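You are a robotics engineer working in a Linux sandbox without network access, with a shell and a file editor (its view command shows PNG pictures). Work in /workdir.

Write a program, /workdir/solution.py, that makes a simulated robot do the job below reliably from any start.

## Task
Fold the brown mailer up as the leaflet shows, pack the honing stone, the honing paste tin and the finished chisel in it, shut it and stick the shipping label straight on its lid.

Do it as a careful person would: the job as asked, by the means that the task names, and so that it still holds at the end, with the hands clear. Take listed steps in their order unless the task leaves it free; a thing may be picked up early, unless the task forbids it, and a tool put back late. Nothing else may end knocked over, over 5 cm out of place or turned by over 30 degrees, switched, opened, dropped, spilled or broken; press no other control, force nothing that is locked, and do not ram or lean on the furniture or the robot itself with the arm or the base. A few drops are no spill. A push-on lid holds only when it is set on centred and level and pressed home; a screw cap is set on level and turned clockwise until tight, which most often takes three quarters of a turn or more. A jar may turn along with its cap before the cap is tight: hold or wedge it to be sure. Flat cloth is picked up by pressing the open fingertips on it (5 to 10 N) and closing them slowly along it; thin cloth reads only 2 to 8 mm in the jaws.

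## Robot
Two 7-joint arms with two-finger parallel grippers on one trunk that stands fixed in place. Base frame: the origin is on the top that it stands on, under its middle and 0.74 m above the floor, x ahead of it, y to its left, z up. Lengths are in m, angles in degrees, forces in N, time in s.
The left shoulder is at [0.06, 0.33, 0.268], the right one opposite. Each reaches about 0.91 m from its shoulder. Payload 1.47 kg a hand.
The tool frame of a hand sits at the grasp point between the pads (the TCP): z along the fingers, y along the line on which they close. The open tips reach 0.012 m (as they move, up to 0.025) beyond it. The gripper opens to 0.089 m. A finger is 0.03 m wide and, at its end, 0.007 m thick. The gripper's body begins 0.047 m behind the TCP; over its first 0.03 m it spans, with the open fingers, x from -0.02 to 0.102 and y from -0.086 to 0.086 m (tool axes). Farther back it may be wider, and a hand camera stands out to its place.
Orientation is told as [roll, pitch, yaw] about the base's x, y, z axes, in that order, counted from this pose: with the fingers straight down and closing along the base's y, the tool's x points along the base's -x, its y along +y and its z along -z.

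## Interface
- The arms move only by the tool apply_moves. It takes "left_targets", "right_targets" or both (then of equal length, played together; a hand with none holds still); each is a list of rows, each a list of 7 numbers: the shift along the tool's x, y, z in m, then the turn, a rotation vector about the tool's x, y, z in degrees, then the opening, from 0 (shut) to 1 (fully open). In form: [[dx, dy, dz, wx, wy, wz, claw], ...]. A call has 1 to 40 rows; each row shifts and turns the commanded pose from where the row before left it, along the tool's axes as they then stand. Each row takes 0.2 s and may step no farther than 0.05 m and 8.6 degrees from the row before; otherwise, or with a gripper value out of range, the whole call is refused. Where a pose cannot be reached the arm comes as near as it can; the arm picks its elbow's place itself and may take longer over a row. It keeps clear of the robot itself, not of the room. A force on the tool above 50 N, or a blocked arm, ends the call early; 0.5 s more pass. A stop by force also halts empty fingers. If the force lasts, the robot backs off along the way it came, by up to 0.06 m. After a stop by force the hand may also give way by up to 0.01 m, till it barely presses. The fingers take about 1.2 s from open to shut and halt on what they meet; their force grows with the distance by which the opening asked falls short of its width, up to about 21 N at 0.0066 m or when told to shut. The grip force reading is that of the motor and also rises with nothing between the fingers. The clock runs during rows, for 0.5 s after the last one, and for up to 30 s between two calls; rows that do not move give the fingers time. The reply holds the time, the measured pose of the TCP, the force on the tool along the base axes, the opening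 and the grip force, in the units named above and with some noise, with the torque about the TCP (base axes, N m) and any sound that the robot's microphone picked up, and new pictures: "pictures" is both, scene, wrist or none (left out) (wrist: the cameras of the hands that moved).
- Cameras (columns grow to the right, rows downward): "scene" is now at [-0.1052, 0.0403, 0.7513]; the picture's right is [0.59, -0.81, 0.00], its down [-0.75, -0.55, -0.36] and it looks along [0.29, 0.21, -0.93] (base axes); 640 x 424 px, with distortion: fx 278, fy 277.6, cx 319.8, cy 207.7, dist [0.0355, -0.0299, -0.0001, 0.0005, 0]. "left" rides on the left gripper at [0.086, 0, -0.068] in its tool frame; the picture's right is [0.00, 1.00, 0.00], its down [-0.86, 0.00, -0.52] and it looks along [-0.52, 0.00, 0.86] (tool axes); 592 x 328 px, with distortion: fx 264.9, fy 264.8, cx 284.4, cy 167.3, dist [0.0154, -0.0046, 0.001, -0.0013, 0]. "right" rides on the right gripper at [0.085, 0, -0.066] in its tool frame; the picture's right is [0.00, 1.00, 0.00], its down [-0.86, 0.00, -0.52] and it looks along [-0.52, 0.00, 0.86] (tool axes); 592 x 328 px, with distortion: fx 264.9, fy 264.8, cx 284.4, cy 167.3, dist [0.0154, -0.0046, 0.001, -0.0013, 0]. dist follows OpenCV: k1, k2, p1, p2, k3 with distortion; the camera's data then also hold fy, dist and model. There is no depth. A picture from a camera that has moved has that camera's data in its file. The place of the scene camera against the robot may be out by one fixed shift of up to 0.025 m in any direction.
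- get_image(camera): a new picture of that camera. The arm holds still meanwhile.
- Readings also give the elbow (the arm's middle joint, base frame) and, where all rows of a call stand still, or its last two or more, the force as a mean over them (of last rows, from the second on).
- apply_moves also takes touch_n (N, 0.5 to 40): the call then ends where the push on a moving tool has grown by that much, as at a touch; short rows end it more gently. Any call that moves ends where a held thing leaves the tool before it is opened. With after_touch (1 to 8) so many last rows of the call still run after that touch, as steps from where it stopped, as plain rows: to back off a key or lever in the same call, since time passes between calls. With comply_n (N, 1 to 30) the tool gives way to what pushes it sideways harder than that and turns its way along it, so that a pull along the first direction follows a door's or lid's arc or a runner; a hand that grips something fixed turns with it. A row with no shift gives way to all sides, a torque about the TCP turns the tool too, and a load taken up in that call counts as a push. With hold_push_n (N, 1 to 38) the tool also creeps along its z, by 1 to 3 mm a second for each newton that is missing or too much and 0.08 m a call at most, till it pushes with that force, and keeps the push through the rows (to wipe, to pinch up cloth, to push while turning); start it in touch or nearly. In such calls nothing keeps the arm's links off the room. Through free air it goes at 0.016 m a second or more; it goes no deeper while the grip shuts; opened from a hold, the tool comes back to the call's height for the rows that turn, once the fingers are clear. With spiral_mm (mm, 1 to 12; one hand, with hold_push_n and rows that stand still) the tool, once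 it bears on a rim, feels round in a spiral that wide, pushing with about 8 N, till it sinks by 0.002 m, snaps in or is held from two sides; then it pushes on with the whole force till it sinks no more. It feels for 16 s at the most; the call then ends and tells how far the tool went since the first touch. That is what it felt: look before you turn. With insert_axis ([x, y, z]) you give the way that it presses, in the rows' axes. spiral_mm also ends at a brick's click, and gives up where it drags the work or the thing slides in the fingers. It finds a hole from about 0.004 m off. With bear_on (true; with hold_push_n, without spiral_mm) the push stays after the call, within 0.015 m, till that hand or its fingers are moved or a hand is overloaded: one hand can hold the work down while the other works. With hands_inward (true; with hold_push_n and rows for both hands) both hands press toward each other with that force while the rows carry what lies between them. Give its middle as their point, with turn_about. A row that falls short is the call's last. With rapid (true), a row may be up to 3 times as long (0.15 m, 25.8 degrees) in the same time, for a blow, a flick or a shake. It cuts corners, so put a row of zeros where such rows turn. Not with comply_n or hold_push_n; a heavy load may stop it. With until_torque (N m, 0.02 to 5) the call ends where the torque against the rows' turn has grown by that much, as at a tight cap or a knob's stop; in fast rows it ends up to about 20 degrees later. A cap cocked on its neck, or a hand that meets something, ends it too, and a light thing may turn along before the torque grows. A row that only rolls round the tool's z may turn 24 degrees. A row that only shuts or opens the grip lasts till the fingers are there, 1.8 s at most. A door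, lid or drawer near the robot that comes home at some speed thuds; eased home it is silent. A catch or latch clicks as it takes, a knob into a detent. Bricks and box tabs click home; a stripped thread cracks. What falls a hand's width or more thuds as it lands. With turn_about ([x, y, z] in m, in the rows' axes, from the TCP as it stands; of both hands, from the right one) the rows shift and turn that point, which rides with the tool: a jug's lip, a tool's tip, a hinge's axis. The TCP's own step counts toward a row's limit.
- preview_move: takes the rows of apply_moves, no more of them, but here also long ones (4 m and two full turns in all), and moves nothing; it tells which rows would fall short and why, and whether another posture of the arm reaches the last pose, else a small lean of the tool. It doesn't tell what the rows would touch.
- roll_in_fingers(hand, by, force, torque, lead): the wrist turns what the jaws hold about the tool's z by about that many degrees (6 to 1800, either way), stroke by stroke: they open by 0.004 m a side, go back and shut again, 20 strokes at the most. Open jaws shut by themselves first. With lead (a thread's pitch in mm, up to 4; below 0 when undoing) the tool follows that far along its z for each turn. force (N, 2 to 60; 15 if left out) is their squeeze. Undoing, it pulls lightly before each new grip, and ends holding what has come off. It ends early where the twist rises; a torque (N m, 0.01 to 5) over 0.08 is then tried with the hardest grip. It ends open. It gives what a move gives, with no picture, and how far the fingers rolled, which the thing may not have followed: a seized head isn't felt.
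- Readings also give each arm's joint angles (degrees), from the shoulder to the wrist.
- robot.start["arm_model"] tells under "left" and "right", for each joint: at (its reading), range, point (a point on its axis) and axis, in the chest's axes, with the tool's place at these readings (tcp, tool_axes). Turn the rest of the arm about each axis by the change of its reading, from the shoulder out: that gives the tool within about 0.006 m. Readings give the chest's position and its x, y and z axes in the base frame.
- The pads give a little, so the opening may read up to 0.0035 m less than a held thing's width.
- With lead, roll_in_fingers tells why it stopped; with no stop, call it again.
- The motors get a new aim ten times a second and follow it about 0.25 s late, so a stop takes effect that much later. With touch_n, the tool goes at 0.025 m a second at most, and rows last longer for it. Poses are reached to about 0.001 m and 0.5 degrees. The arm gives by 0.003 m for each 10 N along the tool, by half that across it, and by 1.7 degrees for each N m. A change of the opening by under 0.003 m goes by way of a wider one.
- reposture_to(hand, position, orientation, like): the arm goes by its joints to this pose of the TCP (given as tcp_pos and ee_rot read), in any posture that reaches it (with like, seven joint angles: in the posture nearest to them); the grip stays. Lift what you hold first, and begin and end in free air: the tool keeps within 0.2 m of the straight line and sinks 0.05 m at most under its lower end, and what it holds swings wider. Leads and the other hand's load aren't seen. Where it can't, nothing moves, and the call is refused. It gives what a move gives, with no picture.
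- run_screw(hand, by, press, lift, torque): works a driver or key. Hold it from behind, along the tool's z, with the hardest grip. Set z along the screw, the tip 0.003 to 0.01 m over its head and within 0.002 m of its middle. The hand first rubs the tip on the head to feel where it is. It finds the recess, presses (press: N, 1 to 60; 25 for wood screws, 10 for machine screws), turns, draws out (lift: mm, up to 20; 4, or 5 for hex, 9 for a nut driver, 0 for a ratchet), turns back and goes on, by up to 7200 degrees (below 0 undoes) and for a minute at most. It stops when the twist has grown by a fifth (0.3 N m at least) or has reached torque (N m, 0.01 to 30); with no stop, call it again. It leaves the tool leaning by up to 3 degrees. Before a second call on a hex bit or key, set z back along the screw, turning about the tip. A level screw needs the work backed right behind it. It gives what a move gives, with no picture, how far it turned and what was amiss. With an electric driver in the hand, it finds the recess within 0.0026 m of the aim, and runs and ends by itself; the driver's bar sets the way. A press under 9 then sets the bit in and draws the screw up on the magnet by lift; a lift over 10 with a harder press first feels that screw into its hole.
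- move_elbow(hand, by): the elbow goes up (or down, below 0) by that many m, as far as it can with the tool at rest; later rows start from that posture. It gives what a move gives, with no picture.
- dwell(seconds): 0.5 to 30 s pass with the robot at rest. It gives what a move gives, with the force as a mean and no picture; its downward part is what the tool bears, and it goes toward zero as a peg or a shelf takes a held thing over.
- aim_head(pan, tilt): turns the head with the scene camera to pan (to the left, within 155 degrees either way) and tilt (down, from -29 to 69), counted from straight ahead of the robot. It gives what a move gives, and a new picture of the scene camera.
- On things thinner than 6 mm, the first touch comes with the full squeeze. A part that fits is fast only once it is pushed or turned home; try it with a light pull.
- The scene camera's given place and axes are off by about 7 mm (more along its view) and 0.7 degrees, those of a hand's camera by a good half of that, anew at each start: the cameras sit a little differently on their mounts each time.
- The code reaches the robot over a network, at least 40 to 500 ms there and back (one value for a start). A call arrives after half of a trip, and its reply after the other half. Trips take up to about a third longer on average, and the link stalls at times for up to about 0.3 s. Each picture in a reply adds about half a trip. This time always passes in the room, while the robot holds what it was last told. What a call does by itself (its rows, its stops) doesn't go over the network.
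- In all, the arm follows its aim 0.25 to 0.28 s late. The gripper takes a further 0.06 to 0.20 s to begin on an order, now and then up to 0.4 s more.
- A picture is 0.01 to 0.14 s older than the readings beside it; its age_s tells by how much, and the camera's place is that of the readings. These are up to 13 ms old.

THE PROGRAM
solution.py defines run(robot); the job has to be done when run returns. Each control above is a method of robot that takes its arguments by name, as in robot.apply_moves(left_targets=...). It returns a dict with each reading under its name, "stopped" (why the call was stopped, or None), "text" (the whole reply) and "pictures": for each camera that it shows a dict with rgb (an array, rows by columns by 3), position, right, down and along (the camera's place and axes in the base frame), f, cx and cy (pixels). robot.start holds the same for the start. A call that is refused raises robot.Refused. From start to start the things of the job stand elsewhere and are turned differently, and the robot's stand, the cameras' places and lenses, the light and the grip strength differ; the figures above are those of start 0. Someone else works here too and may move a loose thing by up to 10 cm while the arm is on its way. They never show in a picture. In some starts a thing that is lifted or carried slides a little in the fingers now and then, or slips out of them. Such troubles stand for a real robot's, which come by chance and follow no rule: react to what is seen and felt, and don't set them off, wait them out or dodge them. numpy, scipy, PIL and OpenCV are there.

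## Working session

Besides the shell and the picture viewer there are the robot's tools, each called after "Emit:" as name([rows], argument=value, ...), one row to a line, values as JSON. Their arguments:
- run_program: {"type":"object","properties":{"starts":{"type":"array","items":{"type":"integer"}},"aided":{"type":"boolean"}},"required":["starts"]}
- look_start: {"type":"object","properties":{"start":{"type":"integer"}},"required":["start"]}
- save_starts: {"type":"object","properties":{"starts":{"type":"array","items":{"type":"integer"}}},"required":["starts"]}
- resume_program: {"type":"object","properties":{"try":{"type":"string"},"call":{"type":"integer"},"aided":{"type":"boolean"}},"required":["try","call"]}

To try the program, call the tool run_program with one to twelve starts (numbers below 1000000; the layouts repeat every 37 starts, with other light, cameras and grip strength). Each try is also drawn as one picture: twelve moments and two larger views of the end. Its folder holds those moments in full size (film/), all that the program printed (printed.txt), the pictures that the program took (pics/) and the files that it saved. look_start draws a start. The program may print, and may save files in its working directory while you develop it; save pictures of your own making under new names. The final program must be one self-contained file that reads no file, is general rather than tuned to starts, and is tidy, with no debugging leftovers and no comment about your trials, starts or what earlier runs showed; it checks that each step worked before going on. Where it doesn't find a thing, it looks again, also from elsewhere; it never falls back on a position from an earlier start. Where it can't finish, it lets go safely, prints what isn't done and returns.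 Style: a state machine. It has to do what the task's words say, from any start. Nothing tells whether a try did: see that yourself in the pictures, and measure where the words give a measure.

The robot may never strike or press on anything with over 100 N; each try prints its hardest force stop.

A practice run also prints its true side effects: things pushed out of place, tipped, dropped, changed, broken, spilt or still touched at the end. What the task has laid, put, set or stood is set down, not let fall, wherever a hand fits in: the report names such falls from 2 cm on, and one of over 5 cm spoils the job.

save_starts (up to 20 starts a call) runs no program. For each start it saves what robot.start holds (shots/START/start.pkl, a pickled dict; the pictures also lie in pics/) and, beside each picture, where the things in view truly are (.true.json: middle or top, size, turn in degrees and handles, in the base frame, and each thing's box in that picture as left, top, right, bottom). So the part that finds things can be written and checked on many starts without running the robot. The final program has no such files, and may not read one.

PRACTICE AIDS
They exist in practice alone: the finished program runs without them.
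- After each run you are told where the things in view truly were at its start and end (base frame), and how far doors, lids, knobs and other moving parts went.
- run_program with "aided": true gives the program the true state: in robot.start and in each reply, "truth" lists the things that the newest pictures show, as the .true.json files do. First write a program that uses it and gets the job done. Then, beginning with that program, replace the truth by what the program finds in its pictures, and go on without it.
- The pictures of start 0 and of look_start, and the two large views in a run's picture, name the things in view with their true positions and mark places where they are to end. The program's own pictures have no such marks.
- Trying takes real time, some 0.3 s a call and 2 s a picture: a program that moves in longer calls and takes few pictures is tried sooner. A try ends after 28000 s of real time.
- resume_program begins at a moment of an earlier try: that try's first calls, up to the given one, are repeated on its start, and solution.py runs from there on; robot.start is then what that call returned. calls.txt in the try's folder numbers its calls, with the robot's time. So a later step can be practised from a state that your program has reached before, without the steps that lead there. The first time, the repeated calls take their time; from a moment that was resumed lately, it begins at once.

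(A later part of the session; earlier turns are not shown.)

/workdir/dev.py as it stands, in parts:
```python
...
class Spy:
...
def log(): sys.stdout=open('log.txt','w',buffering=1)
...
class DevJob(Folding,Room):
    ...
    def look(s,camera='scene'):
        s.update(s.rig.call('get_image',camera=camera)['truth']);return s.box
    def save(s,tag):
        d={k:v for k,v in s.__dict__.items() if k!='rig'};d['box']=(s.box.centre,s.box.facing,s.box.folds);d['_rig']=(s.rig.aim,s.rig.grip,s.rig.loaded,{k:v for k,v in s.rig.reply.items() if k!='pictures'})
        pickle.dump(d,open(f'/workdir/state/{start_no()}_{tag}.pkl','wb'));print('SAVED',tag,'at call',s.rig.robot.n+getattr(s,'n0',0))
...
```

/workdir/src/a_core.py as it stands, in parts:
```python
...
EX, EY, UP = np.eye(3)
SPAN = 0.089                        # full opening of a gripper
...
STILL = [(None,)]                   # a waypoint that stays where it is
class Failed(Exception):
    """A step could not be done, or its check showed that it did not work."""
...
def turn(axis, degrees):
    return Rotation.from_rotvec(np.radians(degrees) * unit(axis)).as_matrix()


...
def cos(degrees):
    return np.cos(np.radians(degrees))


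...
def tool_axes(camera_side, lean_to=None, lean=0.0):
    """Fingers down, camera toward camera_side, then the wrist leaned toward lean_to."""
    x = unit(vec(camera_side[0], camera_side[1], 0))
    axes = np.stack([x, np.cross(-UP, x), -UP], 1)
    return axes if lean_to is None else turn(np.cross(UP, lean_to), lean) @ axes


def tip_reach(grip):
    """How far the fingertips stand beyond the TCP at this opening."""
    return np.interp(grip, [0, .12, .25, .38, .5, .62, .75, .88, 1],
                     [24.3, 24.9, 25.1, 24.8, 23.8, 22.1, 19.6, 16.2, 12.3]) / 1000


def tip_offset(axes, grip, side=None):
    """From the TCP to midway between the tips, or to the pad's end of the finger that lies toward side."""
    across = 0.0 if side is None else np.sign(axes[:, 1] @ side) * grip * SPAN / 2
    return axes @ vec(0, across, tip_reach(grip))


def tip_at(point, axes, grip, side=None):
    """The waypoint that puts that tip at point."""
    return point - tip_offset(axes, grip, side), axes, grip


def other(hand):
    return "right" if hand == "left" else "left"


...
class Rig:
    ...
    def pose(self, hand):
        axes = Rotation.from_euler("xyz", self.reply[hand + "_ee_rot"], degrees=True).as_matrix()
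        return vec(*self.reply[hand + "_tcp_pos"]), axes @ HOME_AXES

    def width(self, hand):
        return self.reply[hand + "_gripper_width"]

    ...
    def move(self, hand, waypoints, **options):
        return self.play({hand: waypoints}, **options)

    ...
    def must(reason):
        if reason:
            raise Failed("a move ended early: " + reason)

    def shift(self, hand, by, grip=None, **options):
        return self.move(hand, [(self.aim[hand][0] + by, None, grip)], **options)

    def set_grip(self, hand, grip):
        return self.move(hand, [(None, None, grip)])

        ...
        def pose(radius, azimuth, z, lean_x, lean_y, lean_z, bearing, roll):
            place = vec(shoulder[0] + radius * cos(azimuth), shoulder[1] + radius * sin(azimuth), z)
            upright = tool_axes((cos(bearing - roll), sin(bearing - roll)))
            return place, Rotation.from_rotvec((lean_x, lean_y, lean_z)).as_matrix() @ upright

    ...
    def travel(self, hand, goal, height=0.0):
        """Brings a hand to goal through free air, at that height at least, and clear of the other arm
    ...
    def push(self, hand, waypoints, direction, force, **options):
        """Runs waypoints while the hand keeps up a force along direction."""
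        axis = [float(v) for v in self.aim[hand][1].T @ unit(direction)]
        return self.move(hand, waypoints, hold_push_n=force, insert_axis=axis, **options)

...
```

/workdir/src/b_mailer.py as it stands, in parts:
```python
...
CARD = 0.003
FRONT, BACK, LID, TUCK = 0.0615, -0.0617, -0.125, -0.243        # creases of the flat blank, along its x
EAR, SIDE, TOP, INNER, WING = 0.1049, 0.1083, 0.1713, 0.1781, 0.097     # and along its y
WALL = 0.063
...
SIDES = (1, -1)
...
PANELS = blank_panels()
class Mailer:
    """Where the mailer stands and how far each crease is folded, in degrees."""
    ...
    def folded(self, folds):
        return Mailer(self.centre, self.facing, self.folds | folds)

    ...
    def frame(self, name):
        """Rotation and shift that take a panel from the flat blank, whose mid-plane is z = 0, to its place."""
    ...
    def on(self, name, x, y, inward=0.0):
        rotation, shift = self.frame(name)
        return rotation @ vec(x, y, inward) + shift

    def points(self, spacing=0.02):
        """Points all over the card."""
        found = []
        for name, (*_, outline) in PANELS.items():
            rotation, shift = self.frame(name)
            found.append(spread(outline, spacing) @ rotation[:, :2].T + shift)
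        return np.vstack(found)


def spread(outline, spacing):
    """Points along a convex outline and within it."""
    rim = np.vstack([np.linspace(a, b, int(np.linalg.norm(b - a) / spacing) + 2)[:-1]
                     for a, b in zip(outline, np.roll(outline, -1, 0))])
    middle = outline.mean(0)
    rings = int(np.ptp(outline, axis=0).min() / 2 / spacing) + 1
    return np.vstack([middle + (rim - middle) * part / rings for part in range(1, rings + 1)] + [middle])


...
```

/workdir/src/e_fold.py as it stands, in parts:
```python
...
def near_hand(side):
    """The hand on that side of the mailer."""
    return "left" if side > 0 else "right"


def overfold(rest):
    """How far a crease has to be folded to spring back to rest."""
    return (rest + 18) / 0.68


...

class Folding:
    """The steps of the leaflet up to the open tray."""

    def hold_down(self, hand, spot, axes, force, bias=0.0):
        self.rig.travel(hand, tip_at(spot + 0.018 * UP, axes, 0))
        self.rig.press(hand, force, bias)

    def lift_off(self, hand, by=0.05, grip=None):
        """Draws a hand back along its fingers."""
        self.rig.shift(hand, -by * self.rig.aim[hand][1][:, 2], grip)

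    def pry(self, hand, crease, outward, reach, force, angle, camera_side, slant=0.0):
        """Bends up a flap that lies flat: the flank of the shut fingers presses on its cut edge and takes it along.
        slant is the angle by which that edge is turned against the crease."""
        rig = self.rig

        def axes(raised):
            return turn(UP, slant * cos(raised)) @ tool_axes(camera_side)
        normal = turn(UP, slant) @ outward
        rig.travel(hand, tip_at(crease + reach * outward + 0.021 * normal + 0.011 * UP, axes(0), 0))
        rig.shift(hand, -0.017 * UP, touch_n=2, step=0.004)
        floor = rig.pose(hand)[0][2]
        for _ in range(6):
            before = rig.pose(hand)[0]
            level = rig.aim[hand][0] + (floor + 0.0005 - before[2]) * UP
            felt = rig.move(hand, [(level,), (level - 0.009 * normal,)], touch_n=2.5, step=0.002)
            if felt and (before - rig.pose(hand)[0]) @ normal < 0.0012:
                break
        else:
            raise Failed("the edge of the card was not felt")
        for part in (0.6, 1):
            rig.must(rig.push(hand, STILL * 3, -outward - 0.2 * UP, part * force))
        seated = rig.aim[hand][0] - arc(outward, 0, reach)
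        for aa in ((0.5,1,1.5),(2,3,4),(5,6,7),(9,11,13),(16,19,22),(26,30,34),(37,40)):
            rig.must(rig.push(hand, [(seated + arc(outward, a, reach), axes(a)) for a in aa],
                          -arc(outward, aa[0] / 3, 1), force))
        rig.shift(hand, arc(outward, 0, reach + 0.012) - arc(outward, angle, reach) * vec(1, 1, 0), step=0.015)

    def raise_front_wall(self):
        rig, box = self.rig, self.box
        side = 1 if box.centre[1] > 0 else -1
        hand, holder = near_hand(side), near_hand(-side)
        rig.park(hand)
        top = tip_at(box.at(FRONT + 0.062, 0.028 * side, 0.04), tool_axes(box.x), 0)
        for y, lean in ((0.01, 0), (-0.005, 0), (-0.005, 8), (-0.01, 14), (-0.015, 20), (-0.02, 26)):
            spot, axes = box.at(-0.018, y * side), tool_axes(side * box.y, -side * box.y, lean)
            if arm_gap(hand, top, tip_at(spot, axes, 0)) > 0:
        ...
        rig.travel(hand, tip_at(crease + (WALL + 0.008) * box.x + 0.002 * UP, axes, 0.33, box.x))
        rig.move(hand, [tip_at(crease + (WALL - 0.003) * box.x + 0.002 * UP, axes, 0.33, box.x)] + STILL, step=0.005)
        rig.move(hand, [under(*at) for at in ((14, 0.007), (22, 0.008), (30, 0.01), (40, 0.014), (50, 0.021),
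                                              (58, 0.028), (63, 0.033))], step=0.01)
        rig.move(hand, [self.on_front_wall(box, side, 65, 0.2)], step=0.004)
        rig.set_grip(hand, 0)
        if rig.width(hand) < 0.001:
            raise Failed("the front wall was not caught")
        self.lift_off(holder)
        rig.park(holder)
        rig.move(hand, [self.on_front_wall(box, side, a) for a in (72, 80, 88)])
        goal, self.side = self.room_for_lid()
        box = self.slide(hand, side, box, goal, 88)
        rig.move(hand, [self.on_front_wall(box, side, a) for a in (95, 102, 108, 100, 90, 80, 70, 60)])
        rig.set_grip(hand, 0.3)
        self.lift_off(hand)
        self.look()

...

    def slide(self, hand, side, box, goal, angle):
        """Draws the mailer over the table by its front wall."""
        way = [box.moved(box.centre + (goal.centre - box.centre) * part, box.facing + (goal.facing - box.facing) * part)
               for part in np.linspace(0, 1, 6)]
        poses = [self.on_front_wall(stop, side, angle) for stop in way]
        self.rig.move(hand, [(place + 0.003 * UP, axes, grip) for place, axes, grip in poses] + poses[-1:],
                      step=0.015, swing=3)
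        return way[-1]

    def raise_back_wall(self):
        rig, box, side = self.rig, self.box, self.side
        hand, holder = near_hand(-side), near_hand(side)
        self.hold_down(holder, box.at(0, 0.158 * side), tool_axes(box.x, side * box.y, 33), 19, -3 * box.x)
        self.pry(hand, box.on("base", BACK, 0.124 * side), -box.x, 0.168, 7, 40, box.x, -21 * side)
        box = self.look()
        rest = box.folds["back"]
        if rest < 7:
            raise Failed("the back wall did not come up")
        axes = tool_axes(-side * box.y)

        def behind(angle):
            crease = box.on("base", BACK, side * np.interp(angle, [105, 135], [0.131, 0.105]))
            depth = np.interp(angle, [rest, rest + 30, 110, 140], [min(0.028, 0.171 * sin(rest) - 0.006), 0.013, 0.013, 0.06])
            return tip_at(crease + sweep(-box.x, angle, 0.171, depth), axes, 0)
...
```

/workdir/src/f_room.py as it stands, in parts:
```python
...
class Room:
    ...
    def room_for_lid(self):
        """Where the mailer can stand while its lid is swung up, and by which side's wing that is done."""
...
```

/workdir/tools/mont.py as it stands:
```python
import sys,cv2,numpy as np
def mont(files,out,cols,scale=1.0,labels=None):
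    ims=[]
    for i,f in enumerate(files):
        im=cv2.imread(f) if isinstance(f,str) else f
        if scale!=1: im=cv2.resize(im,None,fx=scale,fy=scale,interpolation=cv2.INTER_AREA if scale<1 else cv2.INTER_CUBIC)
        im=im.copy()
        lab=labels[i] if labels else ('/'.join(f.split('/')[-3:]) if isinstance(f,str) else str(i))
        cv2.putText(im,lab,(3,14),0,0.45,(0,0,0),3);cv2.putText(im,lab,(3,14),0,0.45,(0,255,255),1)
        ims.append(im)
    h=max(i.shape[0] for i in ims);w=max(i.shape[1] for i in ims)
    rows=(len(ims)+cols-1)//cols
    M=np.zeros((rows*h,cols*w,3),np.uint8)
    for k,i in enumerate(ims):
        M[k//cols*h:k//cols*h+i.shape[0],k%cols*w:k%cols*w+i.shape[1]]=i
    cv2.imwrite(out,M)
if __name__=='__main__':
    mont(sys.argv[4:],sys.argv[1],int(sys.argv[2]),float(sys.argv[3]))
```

```bash
cd /workdir
python3 - <<'E'
p='src/e_fold.py';s=open(p).read()
a=s.index('    def pry(');b=s.index('    def raise_front_wall')
s=s[:a]+'''    def pry(self, hand, crease, outward, reach, force, angle, camera_side):
        """Bends up a flap that lies flat: the flank of the shut fingers presses on its cut edge and takes it along."""
        rig = self.rig
        rig.travel(hand, tip_at(crease + (reach + 0.021) * outward + 0.011 * UP, tool_axes(camera_side), 0))
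        rig.shift(hand, -0.017 * UP, touch_n=2, step=0.004)
        floor = rig.pose(hand)[0][2]
        for _ in range(6):
            before = rig.pose(hand)[0]
            level = rig.aim[hand][0] + (floor + 0.0004 - before[2]) * UP
            felt = rig.move(hand, [(level,), (level - 0.009 * outward,)], touch_n=2.5, step=0.002)
            if felt and (before - rig.pose(hand)[0]) @ outward < 0.0012:
                break
        else:
            raise Failed("the edge of the card was not felt")
        for part in (0.6, 1):
            rig.must(rig.push(hand, STILL * 3, -outward - 0.2 * UP, part * force))
        seated = rig.aim[hand][0] - arc(outward, 0, reach)
        rig.must(rig.push(hand, [(seated + arc(outward, a, reach),) for a in np.linspace(0, angle, 11)[1:]],
                          -arc(outward, angle / 3, 1), force))
        rig.shift(hand, arc(outward, 0, reach + 0.012) - arc(outward, angle, reach) * vec(1, 1, 0), step=0.015)

'''+s[b:]
a=s.index('        self.lift_off(holder)\n');b=s.index('    def slide(')
s=s[:a]+'''        self.lift_off(holder, 0.12)
        goal, self.side = self.room_for_lid()
        self.box = box = self.slide(hand, side, box, goal, 65).folded({"front": 65})
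        self.look()
        self.rig.travel(holder, tip_at(box.at(-0.15, -0.07 * side, 0.005), tool_axes(-side * box.y, -side * box.y, 12), 0))

        def lifted(tilt):
            place, axes, grip = self.on_front_wall(box, side, 65 - tilt * 2 / 3)
            crease, rotation = box.on("base", BACK, 0), turn(-box.y, tilt)
            return crease + rotation @ (place - crease) + 0.003 * sin(tilt) * UP, rotation @ axes, grip
        rig.must(rig.move(hand, [lifted(tilt) for tilt in np.linspace(0, 90, 16)]))
        self.look()
        rig.must(rig.move(hand, [lifted(tilt) for tilt in np.linspace(90, 42, 7)]))
        self.lift_off(holder, 0.2)
        rig.must(rig.move(hand, [lifted(tilt) for tilt in np.linspace(42, 0, 7)]))
        self.look()
        rig.move(hand, [self.on_front_wall(box, side, a) for a in (72, 80, 88, 95, 102, 108, 100, 90, 80, 70, 60)])
        rig.set_grip(hand, 0.3)
        self.lift_off(hand)
        self.look()

    def on_front_wall(self, box, side, angle, grip=0):
        """The waypoint of a hand that has the front wall, at that angle, between its fingers."""
        return tip_at(box.on("base", FRONT, 0.06 * side) + arc(box.x, angle, 0.03),
                      tool_axes(-side * box.y, box.x, 90 - angle), grip)

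'''+s[b:]
s=s.replace('''        self.pry(hand, box.on("base", BACK, 0.124 * side), -box.x, 0.168, 7, 40, box.x, -21 * side)
        box = self.look()
''','')
s=s.replace("side * box.y, 33), 19, -3 * box.x)","side * box.y, 33), 14, -1 * box.x)")
open(p,'w').write(s)
E
cat > solution.py <<'E'
import sys; sys.path.insert(0,'/workdir')
from dev import *
def run(robot):
    log();j=DevJob(Spy(robot));t0=time.time()
    try:
        j.raise_front_wall();j.save('front')
        j.raise_back_wall();j.save('back')
    except Failed as e: print('FAILED',e)
    print(time.time()-t0)
E
cat > tools/last.sh <<'E'
#!/bin/bash
# usage: last.sh [run-prefix] [from-line]
cd /workdir; p=${1:-$(ls runs | tail -1 | cut -c1-3)}; [ "$p" = - ] && p=$(ls runs | tail -1 | cut -c1-3)
for d in runs/${p}_*; do echo "== $d"; python3 tools/short.py $d/log.txt ${2:-1} ${W:-230}; done
E
cat > tools/short.py <<'E'
import sys,re
L=open(sys.argv[1]).read().split('\n');n=int(sys.argv[2]);W=int(sys.argv[3])
prev={}
out=[]
for l in L:
    if not l: continue
    l=l.replace('get_image','pic').replace(' taken','').replace(' (the readings are from after the stop)','').replace('; the commanded pose is now the measured one','').replace("'",'').replace('stopped in row','row').replace(', ',',')
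    l=re.sub(r'(travel|push|press|set_grip|lift_off|look|park):\d+<',r'\1<',l)
    def hand(m):
        v=[float(x) for x in m.group(2).split()];F=[float(x) for x in m.group(3).split(',')];h=m.group(1)
        p=prev.get(h);prev[h]=(v,F,m.group(4))
        if p and max(abs(a-b) for a,b in zip(v,p[0]))<.35 and max(abs(a-b) for a,b in zip(F,p[1]))<2.5 and abs(float(m.group(4))-float(p[2]))<.5: return ''
        Fs='' if max(map(abs,F))<1.3 else ' F'+','.join(f'{x:.0f}' if abs(x)>5 else f'{x:.1f}' for x in F)
        w='' if p and abs(float(m.group(4))-float(p[2]))<.4 else ' w'+m.group(4)
        return f" {h}[{' '.join(f'{x:g}' for x in v)}]{Fs}{w}"
    l=re.sub(r' ([lr])\[([-\d. e]+)\] F=\[([^\]]*)\] w=([-\d.]+)',hand,l)
    m=re.search(r'\{([^}]*)\}\[(.*?)\)?\] ',l+' ') if l.startswith('#') else None
    if m:
        d=dict(x.split(': ') for x in m.group(1).split(',') if x);old=prev.setdefault('f',{});ch=[]
        for k,v in d.items():
            if abs(float(v)-old.get(k,0))>1.4: ch.append(f'{k}={float(v):.0f}');old[k]=float(v)
        mm=re.search(r'\[\(\[(.*?)\],(.*?),(.*?)\)\]',l);ps=''
        if mm:
            c=[float(x)*1e3 for x in mm.group(1).split(',')]+[float(mm.group(2))-90,float(mm.group(3))]
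            if 'p' not in prev or max(abs(a-b) for a,b in zip(c,prev['p']))>1.5: prev['p']=c;ps=' box('+' '.join(f'{x:.0f}' for x in c)+')'
        l=re.sub(r'\{[^}]*\}\[(\(.*?\))?\]',('{'+' '.join(ch)+'}' if ch else '')+ps,l,1)
    out.append(re.sub(' +',' ',l)[:W])
print('\n'.join(out[n-1:] if n>0 else out[n:]))
E
```

```text
(no output)
```

Emit:
run_program(starts=[2], aided=true)

```text
start 2: the program ran to its end; ended at 122 s after 52 calls; force stops 0; side effects: pk box left side is still touched; picture: runs/035_start2/film.png
truly, at the start (base frame, m): brown mailer middle [0.287, 0.176, 0.002], turned 71.0 degrees; honing stone middle [0.407, -0.16, 0.009], turned -162.0 degrees; brown mailer inside top [0.283, 0.177, 0.003], turned 71.0 degrees; honing paste tin middle [0.166, -0.189, 0.009], turned 15.0 degrees; finished chisel middle [0.121, -0.09, 0.01], turned -174.0 degrees; brown mailer right inner wall middle [0.356, 0.373, 0.002], turned to 0.0 degrees (shut 90.0, open 0.0); brown mailer right wall top middle [0.345, 0.341, 0.002], turned to 0.0 degrees (shut 90.0, open 0.0); brown mailer right outer wall middle [0.333, 0.308, 0.002], turned to 0.0 degrees (shut 90.0, open 0.0); brown mailer right front ear middle [0.417, 0.27, 0.002], turned to -0.0 degrees (shut 90.0, open 0.0); brown mailer right back ear middle [0.244, 0.331, 0.002], turned to 0.0 degrees (shut 90.0, open 0.0); brown mailer left front ear middle [0.329, 0.021, 0.002], turned to -0.0 degrees (shut 90.0, open 0.0); brown mailer left wall top middle [0.229, 0.011, 0.002], turned to 0.0 degrees (shut 90.0, open 0.0); brown mailer left outer wall middle [0.24, 0.044, 0.002], turned to 0.0 degrees (shut 90.0, open 0.0); brown mailer left inner wall middle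 [0.217, -0.021, 0.002], turned to 0.0 degrees (shut 90.0, open 0.0); brown mailer front wall middle [0.374, 0.145, 0.002], turned to 0.0 degrees (shut 90.0, open 0.0); brown mailer right lid wing middle [0.152, 0.351, 0.002], turned to 0.0 degrees (shut 90.0, open 0.0)
truly, at the end (base frame, m): brown mailer middle [0.315, 0.161, 0.002], turned 110.0 degrees; honing stone middle [0.407, -0.16, 0.009], turned -162.0 degrees; brown mailer inside top [0.311, 0.159, 0.003], turned 110.0 degrees; honing paste tin middle [0.166, -0.189, 0.009], turned 15.0 degrees; finished chisel middle [0.205, -0.138, 0.01], turned -173.0 degrees; brown mailer left wall top middle [0.376, -0.004, 0.001], turned to 0.6 degrees (shut 90.0, open 0.0); brown mailer left outer wall middle [0.363, 0.029, 0.001], turned to -0.1 degrees (shut 90.0, open 0.0); brown mailer left inner wall middle [0.387, -0.036, 0.002], turned to -0.0 degrees (shut 90.0, open 0.0); brown mailer left back ear middle [0.294, 0.012, 0.03], turned to -0.9 degrees (shut 90.0, open 0.0); brown mailer left front ear middle [0.431, 0.062, 0.029], turned to -0.9 degrees (shut 90.0, open 0.0); brown mailer front wall middle [0.385, 0.186, 0.03], turned to 65.5 degrees (shut 90.0, open 0.0); brown mailer left lid wing middle [0.28, 0.019, 0.122], turned to 1.5 degrees (shut 90.0, open 0.0); brown mailer back wall middle [0.248, 0.136, 0.032], turned to 72.3 degrees (shut 90.0, open 0.0); brown mailer lid middle [0.238, 0.132, 0.122], turned to 15.9 degrees (shut 90.0, open 0.0); brown mailer tuck flap middle [0.236, 0.131, 0.209], turned to 0.7 degrees (shut 90.0, open 0.0); brown mailer right front ear middle [0.339, 0.31, 0.029], turned to -0.9 degrees (shut 90.0, open 0.0)
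truly, parts that move: brown mailer right inner wall turns from 90 (shut) to 0 (open) degrees: 0 at the start, 0 to 0 on the way, -0 at the end; brown mailer right wall top turns from 90 (shut) to 0 (open) degrees: 0 at the start, 0 to 0 on the way, -0 at the end; brown mailer right outer wall turns from 90 (shut) to 0 (open) degrees: 0 at the start, 0 to 0.2 on the way, -0 at the end; brown mailer right front ear turns from 90 (shut) to 0 (open) degrees: -0 at the start, -7.9 to -0 on the way, -0.9 at the end; brown mailer right back ear turns from 90 (shut) to 0 (open) degrees: 0 at the start, -1 to 0.2 on the way, -0.9 at the end; brown mailer left front ear turns from 90 (shut) to 0 (open) degrees: -0 at the start, -8.6 to -0 on the way, -0.9 at the end; brown mailer left wall top turns from 90 (shut) to 0 (open) degrees: 0 at the start, 0 to 0.6 on the way, 0.6 at the end; brown mailer left outer wall turns from 90 (shut) to 0 (open) degrees: 0 at the start, -0.1 to 0.2 on the way, -0.1 at the end
```

```bash
cd /workdir; tools/last.sh
```

```text
== runs/035_start2
#1 6s travel<park:276 l[359.5 479.8 240.2] w88.7 box(287 176 2 -19 0) 
#2 10s travel<hold_down:27 r[263 168.2 42.6] w0.0 
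#3 11s press<hold_down:28 r[264.7 167.6 30.3] row 5 (right hand): touch
#4 13s push<press:288 r[266.1 169.7 29.6] F-3.4,-9,27 box(288 178 2 -19 0) 
#5 14s push<press:292 r[266 169.3 29.8] F-3.6,2.1,26 
#6 16s push<press:292 r[266 169.3 29.8] F-4.8,-1.2,28 
#7 19s travel<pry:37 l[432.8 153.4 35.6] F-1.2,0.5,-1.4 w0.0 r[266.1 169.2 29.8] F-6,1.6,27 
#8 21s pry:38<raise_front_wall:66 l[435.3 154.4 24.3] row 5 (left hand): touch
#9 23s pry:43<raise_front_wall:66 l[427.6 155.5 25.7] row 6 (left hand): touch
#10 25s pry:43<raise_front_wall:66 l[427.6 155.5 24.7] F1.4,-0.7,0.2 row 4 (left hand): touch
#11 26s push<pry:49 l[427.3 155.8 25.1] F7,-2.7,0.1 
#12 27s push<pry:49 l[427.1 155.8 26.3] F11,-4.0,-0.6 
#13 30s push<pry:51 l[411.6 162.1 67.3] F10,-2.5,3.4 r[265.8 169.4 29.8] F-6,0.9,26 {front=42} 
#14 31s pry:53<raise_front_wall:66 l[430.7 155.7 61.9] {front=16} 
#15 0s look<raise_front_wall:67 pic 
#16 36s travel<raise_front_wall:74 l[430.2 192.5 33.9] w29.2 
#17 37s raise_front_wall:75 l[418.8 196.6 32.8] 
#18 39s raise_front_wall:76 l[379 208.9 57.3] F4.0,-1.5,0.6 {front=61} 
#19 41s raise_front_wall:78 l[387.3 206.1 52.8] F3.4,-0.3,-1.4 w18.0 {front=57} 
#20 42s set_grip<raise_front_wall:79 l[387.1 206.1 53.1] F1.3,-2.1,-0.8 w3.2 {front=65} 
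#21 44s lift_off<raise_front_wall:82 r[258.1 131.3 128.5] box(286 179 2 -19 0) 
room 0.11730672786087047 [0.32 0.1583 0. ] 20 -1
#22 49s slide:113<raise_front_wall:84 l[379 243 52.7] F-0.3,1.1,4.8 box(317 159 2 19 0) 
#23 0s look<raise_front_wall:85 pic 
#24 54s travel<raise_front_wall:86 r[205 38 29.8] F-0.8,0.5,3.1 
#25 58s raise_front_wall:92 l[236.7 191.3 184.2] F5.0,-3.1,3.6 r[204.5 37.3 29.9] F-2.0,-0.8,4.5 {front=19 back=72 lid=8} box(251 134 68 21 77) 
#26 0s look<raise_front_wall:93 pic 
#27 61s raise_front_wall:94 l[337.5 227.6 139.6] F-1.4,-0.4,-1.0 r[205.7 37.7 29.9] F0.1,1.4,2.4 {front=41 back=29} box(300 152 47 19 37) 
#28 63s lift_off<raise_front_wall:95 r[217.4 -2.8 225.9] box(302 152 47 20 38) 
#29 65s raise_front_wall:96 l[380.4 243.2 52.3] F-0.7,1.9,6 w2.8 {front=64} box(319 159 2 20 0) 
#30 0s look<raise_front_wall:97 pic 
#31 69s raise_front_wall:98 l[383.3 244.2 50] F-2.7,-1.4,7 {front=59 back=27} box(317 159 2 19 0) 
#32 72s set_grip<raise_front_wall:99 l[383.1 244.4 49.9] w27.1 {front=50} 
#33 73s lift_off<raise_front_wall:100 l[407.7 252.5 93.5] 
#34 0s look<raise_front_wall:101 pic 
SAVED front at call 34
#35 77s travel<hold_down:27 r[374.6 -0.7 38.5] 
#36 78s press<hold_down:28 r[375 -0.6 25.7] F-0.1,0.4,1.3 row 4 (right hand): touch
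#37 80s push<press:288 r[375.3 0.1 23.9] F-3.4,-4.1,16 
#38 81s push<press:292 r[375.1 0 24] F0.0,0.3,14 
#39 88s travel<raise_back_wall:131 l[139.2 -38.8 80.9] w0.1 
#40 92s raise_back_wall:132 l[317.8 20.2 186.8] F-1.8,0.1,0.2 {-lid wing=3 lid=18 back=86} 
#41 0s look<raise_back_wall:133 pic 
#42 96s raise_back_wall:134 l[387.7 72 73] F-3.1,-0.6,2.8 r[374.3 0.6 24.1] F-0.3,2.1,14 {-back ear=-6 lid=36 back=139} box(315 161 2 20 0) 
#43 0s look<raise_back_wall:135 pic 
#44 100s raise_back_wall:136 l[226.6 -10.3 172.9] {-back ear=-1 lid=16 back=72} 
#45 0s look<raise_back_wall:137 pic 
#46 109s travel<raise_back_wall:141 l[430.3 91.1 259.9] 
#47 112s travel<raise_back_wall:141 l[461.5 121.3 62] 
#48 117s raise_back_wall:142 l[368.1 87.4 59.7] F4.0,6,14 {-front ear=-7 front=141 +front ear=-6} 
#49 0s look<raise_back_wall:143 pic {+front ear=-8}
#50 120s raise_back_wall:144 l[438.5 113.2 75.5] F1.4,4.0,7 {front=65} 
#51 122s lift_off<raise_back_wall:145 l[438.4 112.4 121.5] 
#52 0s look<raise_back_wall:146 pic 
SAVED back at call 52
180.56811785697937/workdir/tools/short.py:26: DeprecationWarning: 'count' is passed as positional argument
  l=re.sub(r'\{[^}]*\}\[(\(.*?\))?\]',('{'+' '.join(ch)+'}' if ch else '')+ps,l,1)
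```

```bash
cd /workdir; sed -i 's/ps,l,1)/ps,l,count=1)/' tools/short.py; ls runs/035_start2/pics/*scene.png; python3 tools/mont.py v/a.png 2 1.3 $(ls runs/035_start2/pics/*scene.png | tail -4); sed -n '49,53p' runs/035_start2/log.txt | cut -c1-400
```

```text
runs/035_start2/pics/000_scene.png
runs/035_start2/pics/020_scene.png
runs/035_start2/pics/031_scene.png
runs/035_start2/pics/035_scene.png
runs/035_start2/pics/040_scene.png
runs/035_start2/pics/045_scene.png
runs/035_start2/pics/054_scene.png
runs/035_start2/pics/056_scene.png
runs/035_start2/pics/058_scene.png
runs/035_start2/pics/064_scene.png
runs/035_start2/pics/067_scene.png
#47 112s travel:263<raise_back_wall:141  l[461.5 121.3  62. ] F=[-0.2, -0.1, -0.6] w=0.1 r[374.3   0.4  24.1] F=[-0.3, 1.8, 13.9] w=0.0 {'front': 49.7, '-lid wing': 1.5, 'back': 72.5, 'lid': 15.9}[([0.315, 0.161, 0.002], 110.0, 0)] 
#48 117s raise_back_wall:142  l[368.1  87.4  59.7] F=[4.0, 6.0, 13.6] w=0.1 r[374.3   0.4  24.1] F=[-0.8, 2.0, 14.2] w=0.0 {'-front ear': -7.2, 'front': 141.0, '-lid wing': 1.5, 'back': 72.4, 'lid': 15.9, '+front ear': -6.4}[([0.315, 0.161, 0.002], 110.0, 0)] 
#49 0s look:70<raise_back_wall:143 get_image {'-front ear': -8.6, 'front': 141.5, '-lid wing': 1.5, 'back': 72.4, 'lid': 15.9, '+front ear': -7.9}[([0.315, 0.161, 0.002], 110.0, 0)] taken
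#50 120s raise_back_wall:144  l[438.5 113.2  75.5] F=[1.4, 4.0, 7.4] w=0.1 r[374.2   0.3  24.1] F=[0.1, 1.2, 14.3] w=0.0 {'front': 64.9, '-lid wing': 1.5, 'back': 72.4, 'lid': 15.9}[([0.315, 0.161, 0.002], 110.0, 0)] 
#51 122s lift_off:32<raise_back_wall:145  l[438.4 112.4 121.5] F=[0.0, 0.1, 0.0] w=0.1 r[374.3   0.3  24.1] F=[-1.1, 0.2, 14.9] w=0.0 {'front': 65.5, '-lid wing': 1.5, 'back': 72.3, 'lid': 15.9}[([0.315, 0.161, 0.002], 110.0, 0)] 
```

View /workdir/v/a.png

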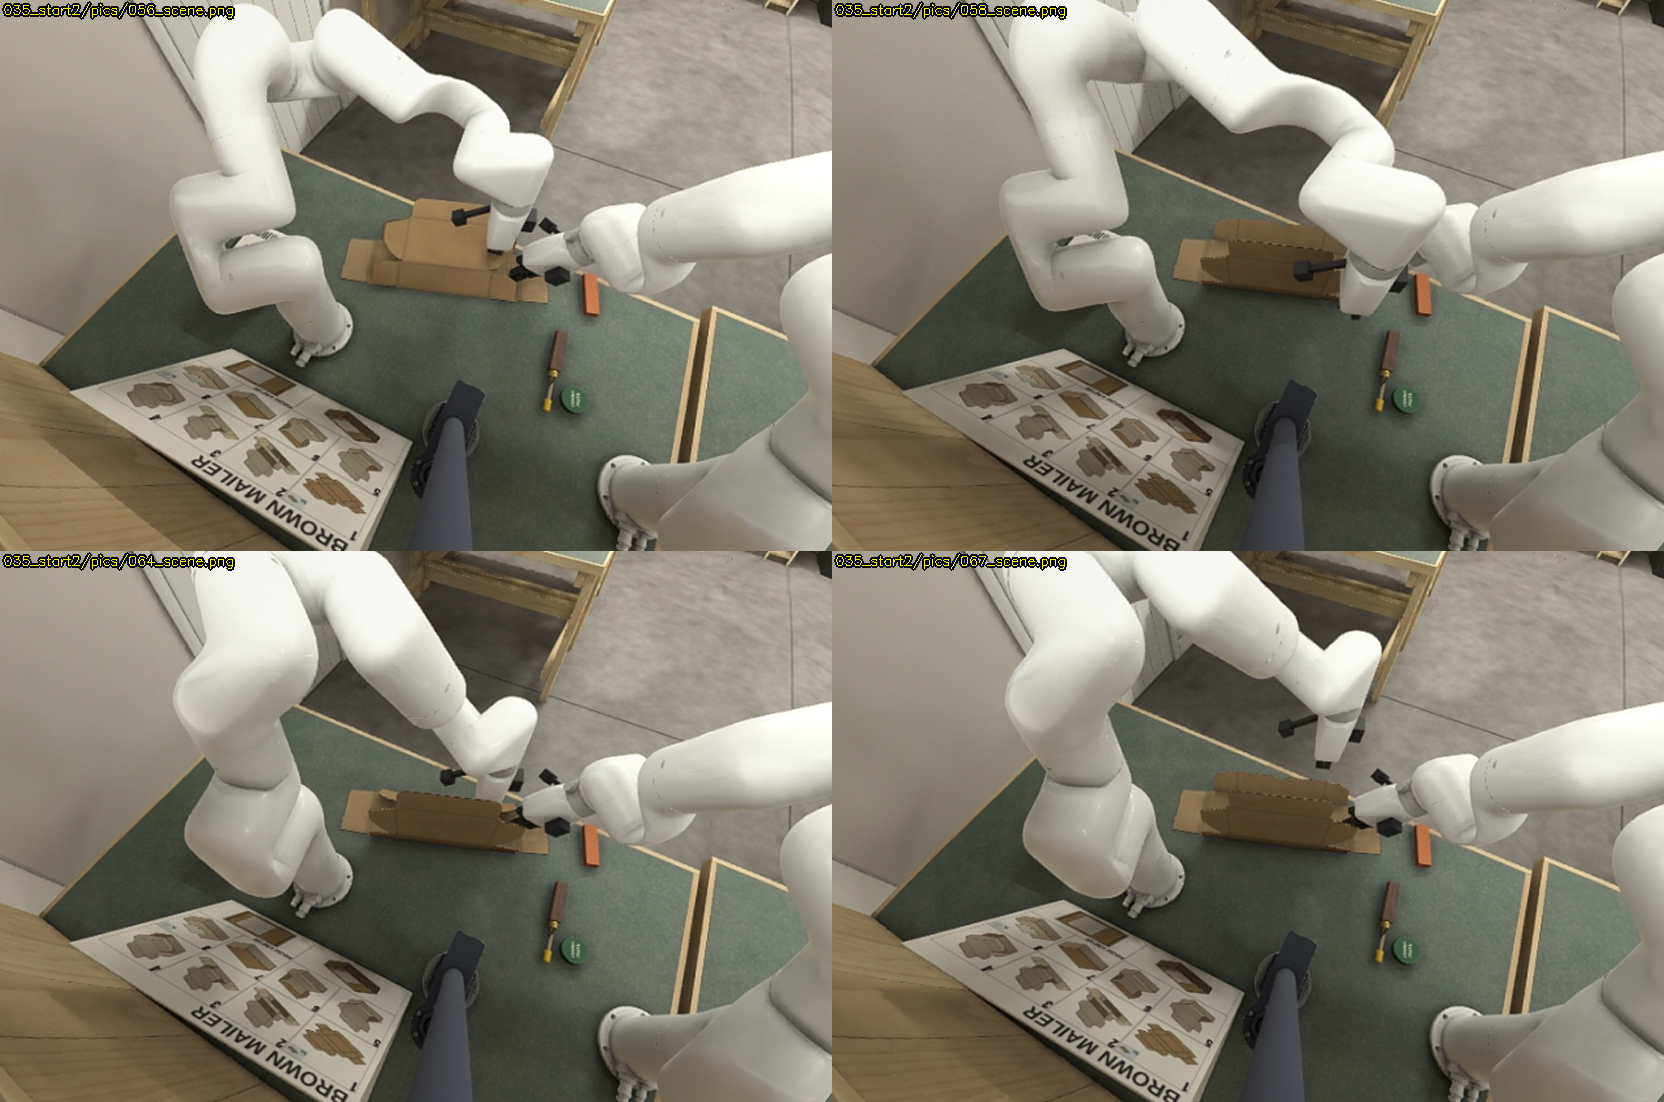

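```bash
cd /workdir
python3 - <<'E'
p='src/a_core.py';s=open(p).read()
s=s.replace('''def other(hand):''','''def hand_points(grip):
    """Points on the fingers and the body of a hand, in its tool frame."""
    half, reach = grip * SPAN * 500, tip_reach(grip) * 1000
    finger = [(x, half + y, s) for x in (-15, -5, 5, 15) for y in (0, 6) for s in range(0, 39, 2)]
    back = [(half + 13, s) for s in range(8, 49, 2)] + [(half + 13 + 3.5 * k, 48 + k) for k in range(1, 11)]
    finger += [(x, y, s) for x in (-7, 7) for y, s in back + [(half + 48, 65), (half + 48, 72)]]
    points = [(x, side * y, reach - s) for x, y, s in finger for side in (1, -1)]
    for xs, y, zs in (((-28, 37), 52, (-46, -156)), ((-55, -30), 18, (-81, -118)), ((72, 115), 20, (-64, -101))):
        points += [(x, across, z) for x in np.linspace(*xs, 4) for across in np.linspace(-y, y, 5) for z in np.linspace(*zs, 6)]
    return np.array(points) / 1000


def other(hand):''',1)
open(p,'w').write(s)
p='src/b_mailer.py';s=open(p).read()
s=s.replace('''    def points(self, spacing''','''    def against(self, name, x, y, axes, grip=0.0, finger=None, face=-1):
        """The waypoint at which a hand just touches a panel's outer (-1) or inner (1) face, with the tip over
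        that place of the panel."""
        rotation, shift = self.frame(name)
        position = tip_at(self.on(name, x, y), axes, grip, finger)[0]
        local = (position + hand_points(grip) @ axes.T - shift) @ rotation
        over = local[within(PANELS[name][3], local[:, :2])]
        return position + face * (CARD / 2 - (face * over[:, 2]).min()) * rotation[:, 2], axes, grip

    def points(self, spacing''',1)
s=s.replace('''def spread(''','''def within(outline, points):
    """Which of the points lie in a convex outline."""
    edges = np.roll(outline, -1, 0) - outline
    away = points[:, None] - outline
    turns = edges[:, 0] * away[..., 1] - edges[:, 1] * away[..., 0]
    return (turns >= 0).all(1) | (turns <= 0).all(1)


def spread(''',1)
open(p,'w').write(s)

p='src/e_fold.py';s=open(p).read()
a=s.index('def overfold(');b=s.index('class Folding')
s=s[:a]+'''def keyframes(table, count):
    """Evenly spaced rows between the rows of a table."""
    table = np.array(table, float)
    at = np.linspace(0, len(table) - 1, count)
    return np.stack([np.interp(at, np.arange(len(table)), column) for column in table.T], 1)


'''+s[b:]
s=s.replace("for a in (72, 80, 88, 95, 102, 108, 100, 90, 80, 70, 60)","for a in (72, 80, 88, 95, 102, 94, 86, 78, 70, 60)")
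a=s.index('    def raise_back_wall')
s=s[:a]+'''    def front_path(self, box, side):
        axes = tool_axes(box.x)
        return [box.folded({"front": angle}).against("front", FRONT + reach, 0.08 * side, axes)
                for angle, reach in keyframes([(box.folds["front"] - 8, 0.05), (90, 0.048), (115, 0.048), (143, 0.05)], 16)]

    def back_path(self, box, side):
        axes, rest, way = tool_axes(-side * box.y), box.folds["back"], []
        for back, lid, reach, y in keyframes([(rest - 8, 0, 0.156, 0.131), ((rest + 90) / 2, 13, 0.15, 0.131), (95, 17, 0.15, 0.128),
                                              (112, 14, 0.115, 0.11), (127, 4, 0.075, 0.09), (142, 0, 0.052, 0.085)], 26):
            bent = box.folded({"back": back, "lid": lid})
            name = ("wing", side) if y > WING else "lid" if reach > WALL else "back"
            way.append(bent.against(name, BACK - reach, y * side, axes))
        return way

    def raise_back_wall(self):
        rig, box, side = self.rig, self.box, self.side
        hand, holder = near_hand(-side), near_hand(side)
        self.hold_down(holder, box.at(0, 0.16 * side), tool_axes(box.x, side * box.y, 33), 14)
        way = self.front_path(box, side)
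        rig.travel(hand, way[0])
        rig.move(hand, way + STILL, step=0.01)
        self.look()
        rig.shift(hand, 0.03 * box.x + 0.04 * UP, step=0.015)
        box = self.look()
        way = self.back_path(box, side)
        rig.travel(hand, way[0])
        rig.move(hand, way[:11], step=0.02)
        self.look()
        rig.move(hand, way[11:] + STILL, step=0.02)
        self.look()
        rig.move(hand, way[:4:-1], step=0.03)
        self.lift_off(holder)
        rig.shift(hand, -0.02 * box.x + 0.03 * UP)
        self.look()

    def holding(self, box, side, grip=0.0, y=0.03):
        """The waypoint of the hand on that side when it holds the upright front wall."""
        return tip_at(box.on("base", FRONT, y * side) + 0.022 * UP, tool_axes(side * box.y, side * box.y, 22), grip)

    def take_front_wall(self, side):
        rig, hand, box = self.rig, near_hand(side), self.box
        place, axes, grip = self.holding(box, side, 0.45)
        place = place + WALL * cos(box.folds["front"]) / 2 * box.x
        rig.travel(hand, (place - 0.065 * axes[:, 2], axes, grip))
        rig.must(rig.move(hand, [(place,), self.holding(box, side, grip)], step=0.02))
        rig.set_grip(hand, 0)
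        if rig.width(hand) < 0.001:
            raise Failed("the front wall was not caught")
        return self.look()

    def leave_front_wall(self, side):
        self.rig.set_grip(near_hand(side), 0.4)
        self.lift_off(near_hand(side), 0.07)

    def ear_path(self, box, end, side):
        name = ("front ear" if end > 0 else "back ear", side)
        leans = (14, 14, 14, 14) if end > 0 else (45, 42, 24, 14)
        return [box.folded({name: angle}).against(name, end * 0.086, side * (EAR + 0.041), tool_axes(box.x, side * box.y, lean))
                for angle, lean in keyframes(list(zip((-12, 45, 100, 155), leans)), 22)]

    def fold_ears(self, side):
        rig, hand = self.rig, near_hand(side)
        for end in (1, -1):
            way = self.ear_path(self.box, end, side)
            rig.travel(hand, (way[0][0] - 0.06 * way[0][1][:, 2], *way[0][1:]))
            rig.move(hand, way[:1], step=0.02)
            rig.move(hand, way + STILL, step=0.012)
            self.look()
            rig.move(hand, way[:-6:-1])
            self.lift_off(hand, 0.065)
            self.look()

    def start_side(self, side):
        """Tips the mailer toward that side, so that the table bends the side wall up."""
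        rig, holder, box = self.rig, near_hand(-side), self.box
        place, axes = rig.aim[holder]
        crease = box.on("base", 0, side * SIDE)
        way = [(crease + rotation @ (place - crease), rotation @ axes)
               for rotation in (turn(-side * box.x, tilt) for tilt in np.linspace(0, 60, 11))]
        rig.must(rig.move(holder, way + STILL))
        self.look()
        rig.must(rig.move(holder, way[::-1]))
        return self.look()

    def side_path(self, box, side):
        rest, way = box.folds["outer", side], []
        for outer, top, inner, reach, lean, grip in keyframes([
                (rest - 8, 0, 0, 0.043, 12, 0), ((rest + 90) / 2, 7, 7, 0.043, 25, 0), (90, 10, 10, 0.043, 33, 0.3),
                (91, 45, 15, 0.043, 33, 0.6), (91, 75, 25, 0.043, 26, 0.68), (90, 90, 40, 0.043, 14, 0.6)], 26):
            bent = box.folded({("outer", side): outer, ("top", side): top, ("inner", side): inner})
            way.append(bent.against(("inner", side), 0.012, side * (INNER + reach), tool_axes(box.x, side * box.y, lean),
                                    grip, -side * box.y))
        return way

    def fold_side(self, side):
        rig, hand, box = self.rig, near_hand(side), self.box
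        way = self.side_path(box, side)
        rig.travel(hand, way[0])
        for k in range(0, 26, 5):
            rig.move(hand, way[k:k + 5], step=0.015)
            self.look()
'''
open(p,'w').write(s)
E
cat > tools/draw.py <<'E'
"""offline drawings: hand clouds vs mailer, three orthographic views in the box frame"""
import sys;sys.path.insert(0,'/workdir')
from dev import *
def panel_gaps(box,pose):
    P=pose[0]+hand_points(pose[2])@pose[1].T;o={}
    for n,(*_,out) in PANELS.items():
        R,sh=box.frame(n);L=(P-sh)@R;d=np.array([-cv2.pointPolygonTest(np.float32(out*1e3),(float(a*1e3),float(b*1e3)),True) for a,b in L[:,:2]])
        o[n]=np.hypot(np.maximum(d,0),L[:,2]*1e3).min()-1.5
    o['table']=P[:,2].min()*1e3
    return o
def report(box,pose,lim=6,pre=''):
    g=panel_gaps(box,pose);print(pre,(box.local(pose[0]+tip_offset(pose[1],pose[2]))*1e3).round(0),{(k if isinstance(k,str) else k[0]+'+-'[k[1]<0]):round(float(v),1) for k,v in g.items() if v<lim})
def draw(frames,view='yz',out='/workdir/v/a.png',cols=4,sc=1300,c=(0,0,0.1),size=(420,380)):
    ims=[]
    for box,poses in frames:
        im=np.full((size[1],size[0],3),255,np.uint8);ax={'yz':(1,2),'xz':(0,2),'xy':(0,1)}[view]
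        def px(P): L=box.local(P)-c;return np.int32(np.c_[size[0]/2+L[:,ax[0]]*sc,size[1]/2-L[:,ax[1]]*sc])
        for n,(*_,o) in PANELS.items():
            R,sh=box.frame(n);cv2.polylines(im,[px(o@R[:,:2].T+sh)],True,(30,90,160),1,cv2.LINE_AA)
        for pose in poses:
            for u in px(pose[0]+hand_points(pose[2])@pose[1].T): cv2.circle(im,tuple(map(int,u)),1,(0,0,0),-1)
        cv2.rectangle(im,(0,0),(size[0]-1,size[1]-1),(200,200,200));ims.append(im)
    while len(ims)%cols: ims.append(ims[0]*0+255)
    cv2.imwrite(out,np.vstack([np.hstack(ims[i:i+cols]) for i in range(0,len(ims),cols)]))
E
cat > /tmp/t.py <<'E'
import sys;sys.path.insert(0,'/workdir')
from tools.draw import *
F=Folding()
b=Mailer((0,0),0,{'front':50,'back':27})
print('front');[print((w[0]*1e3).round(0),end='') for w in F.front_path(b,1)[::3]];print()
print('back');[print((w[0]*1e3).round(0),end='') for w in F.back_path(b,1)];print()
b=b.folded({'front':90,'back':74,'lid':4})
for end in(1,-1):
    for w in F.ear_path(b,end,1)[::3]: report(b,w,12)
b=b.folded({(e,s):85 for e in('front ear','back ear') for s in SIDES}).folded({('outer',1):25})
W=F.side_path(b,1)
fr=[]
T=keyframes([(17,0,0),(57,7,7),(90,10,10),(91,45,15),(91,75,25),(90,90,40)],26)
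for k in (0,5,10,13,16,19,22,25):
    bb=b.folded(dict(zip([('outer',1),('top',1),('inner',1)],T[k])));report(bb,W[k],6);fr.append((bb,[W[k],F.holding(b,-1)]))
draw(fr,c=(0,0.1,0.12))
E
python3 /tmp/t.py
```

```text
front
[124.  80.  31.][99. 80. 65.][74. 80. 75.][60. 80. 76.][44. 80. 73.][28. 80. 64.]
back
[-271.  131. -102.][-260.  131.  -11.][-240.  131.   52.][-223.  131.   89.][-166.  131.  140.][-142.  131.  155.][-121.  130.  166.][-99. 130. 172.][-77. 129. 176.][-55. 129. 176.][-33. 128. 173.][-28. 124. 165.][-23. 121. 157.][-19. 117. 148.][-16. 114. 139.][-14. 110. 131.][-14. 106. 122.][-15. 102. 114.][-17.  98. 106.][-18.  94.  97.][-21.  90.  89.][-20.  89.  83.][-21.  88.  78.][-19.  87.  69.][-23.  86.  67.][-24.  85.  62.]
 [ 88. 141.  26.] {'front ear+': 10.3}
 [ 70. 149.  26.] {'front ear+': -0.3}
 [ 51. 148.  26.] {'front ear+': 2.5}
 [ 33. 137.  26.] {}
 [ 22. 122.  26.] {}
 [ 18. 105.  26.] {}
 [20. 90. 26.] {}
 [28. 75. 26.] {}
 [-101.  140.   16.] {'back ear+': 10.3, 'wing+': 7.9, 'table': 11.3}
 [-77. 149.  22.] {'back ear+': -1.3, 'wing+': 11.4}
 [-58. 148.  28.] {'back ear+': -1.4, 'wing+': 6.7}
 [-40. 136.  33.] {}
 [-30. 119.  36.] {'wing+': 9.1}
 [-28. 103.  37.] {'wing+': 9.3}
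 [-29.  89.  36.] {'wing+': 7.6}
 [-37.  75.  34.] {'lid': 1.5, 'tuck': 10.1, 'wing+': 0.1}
 [ 12. 253. -87.] {'inner+': 0.0, 'table': -87.9}
 [ 12. 172.  97.] {'inner+': -1.1}
 [ 12. 108. 106.] {'inner+': -0.0}
 [12. 94. 91.] {'inner+': 0.0}
 [12. 86. 71.] {'front ear+': -1.4, 'outer+': 0.1, 'top+': 4.0, 'inner+': -0.0}
 [12. 84. 52.] {'front ear+': -0.9, 'outer+': 1.1, 'inner+': 0.0}
 [12. 72. 77.] {'front ear+': 3.0, 'outer+': 1.2, 'top+': -0.7, 'inner+': -0.0}
 [12. 63. 68.] {'outer+': 4.1, 'top+': 0.5, 'inner+': 0.0}
```

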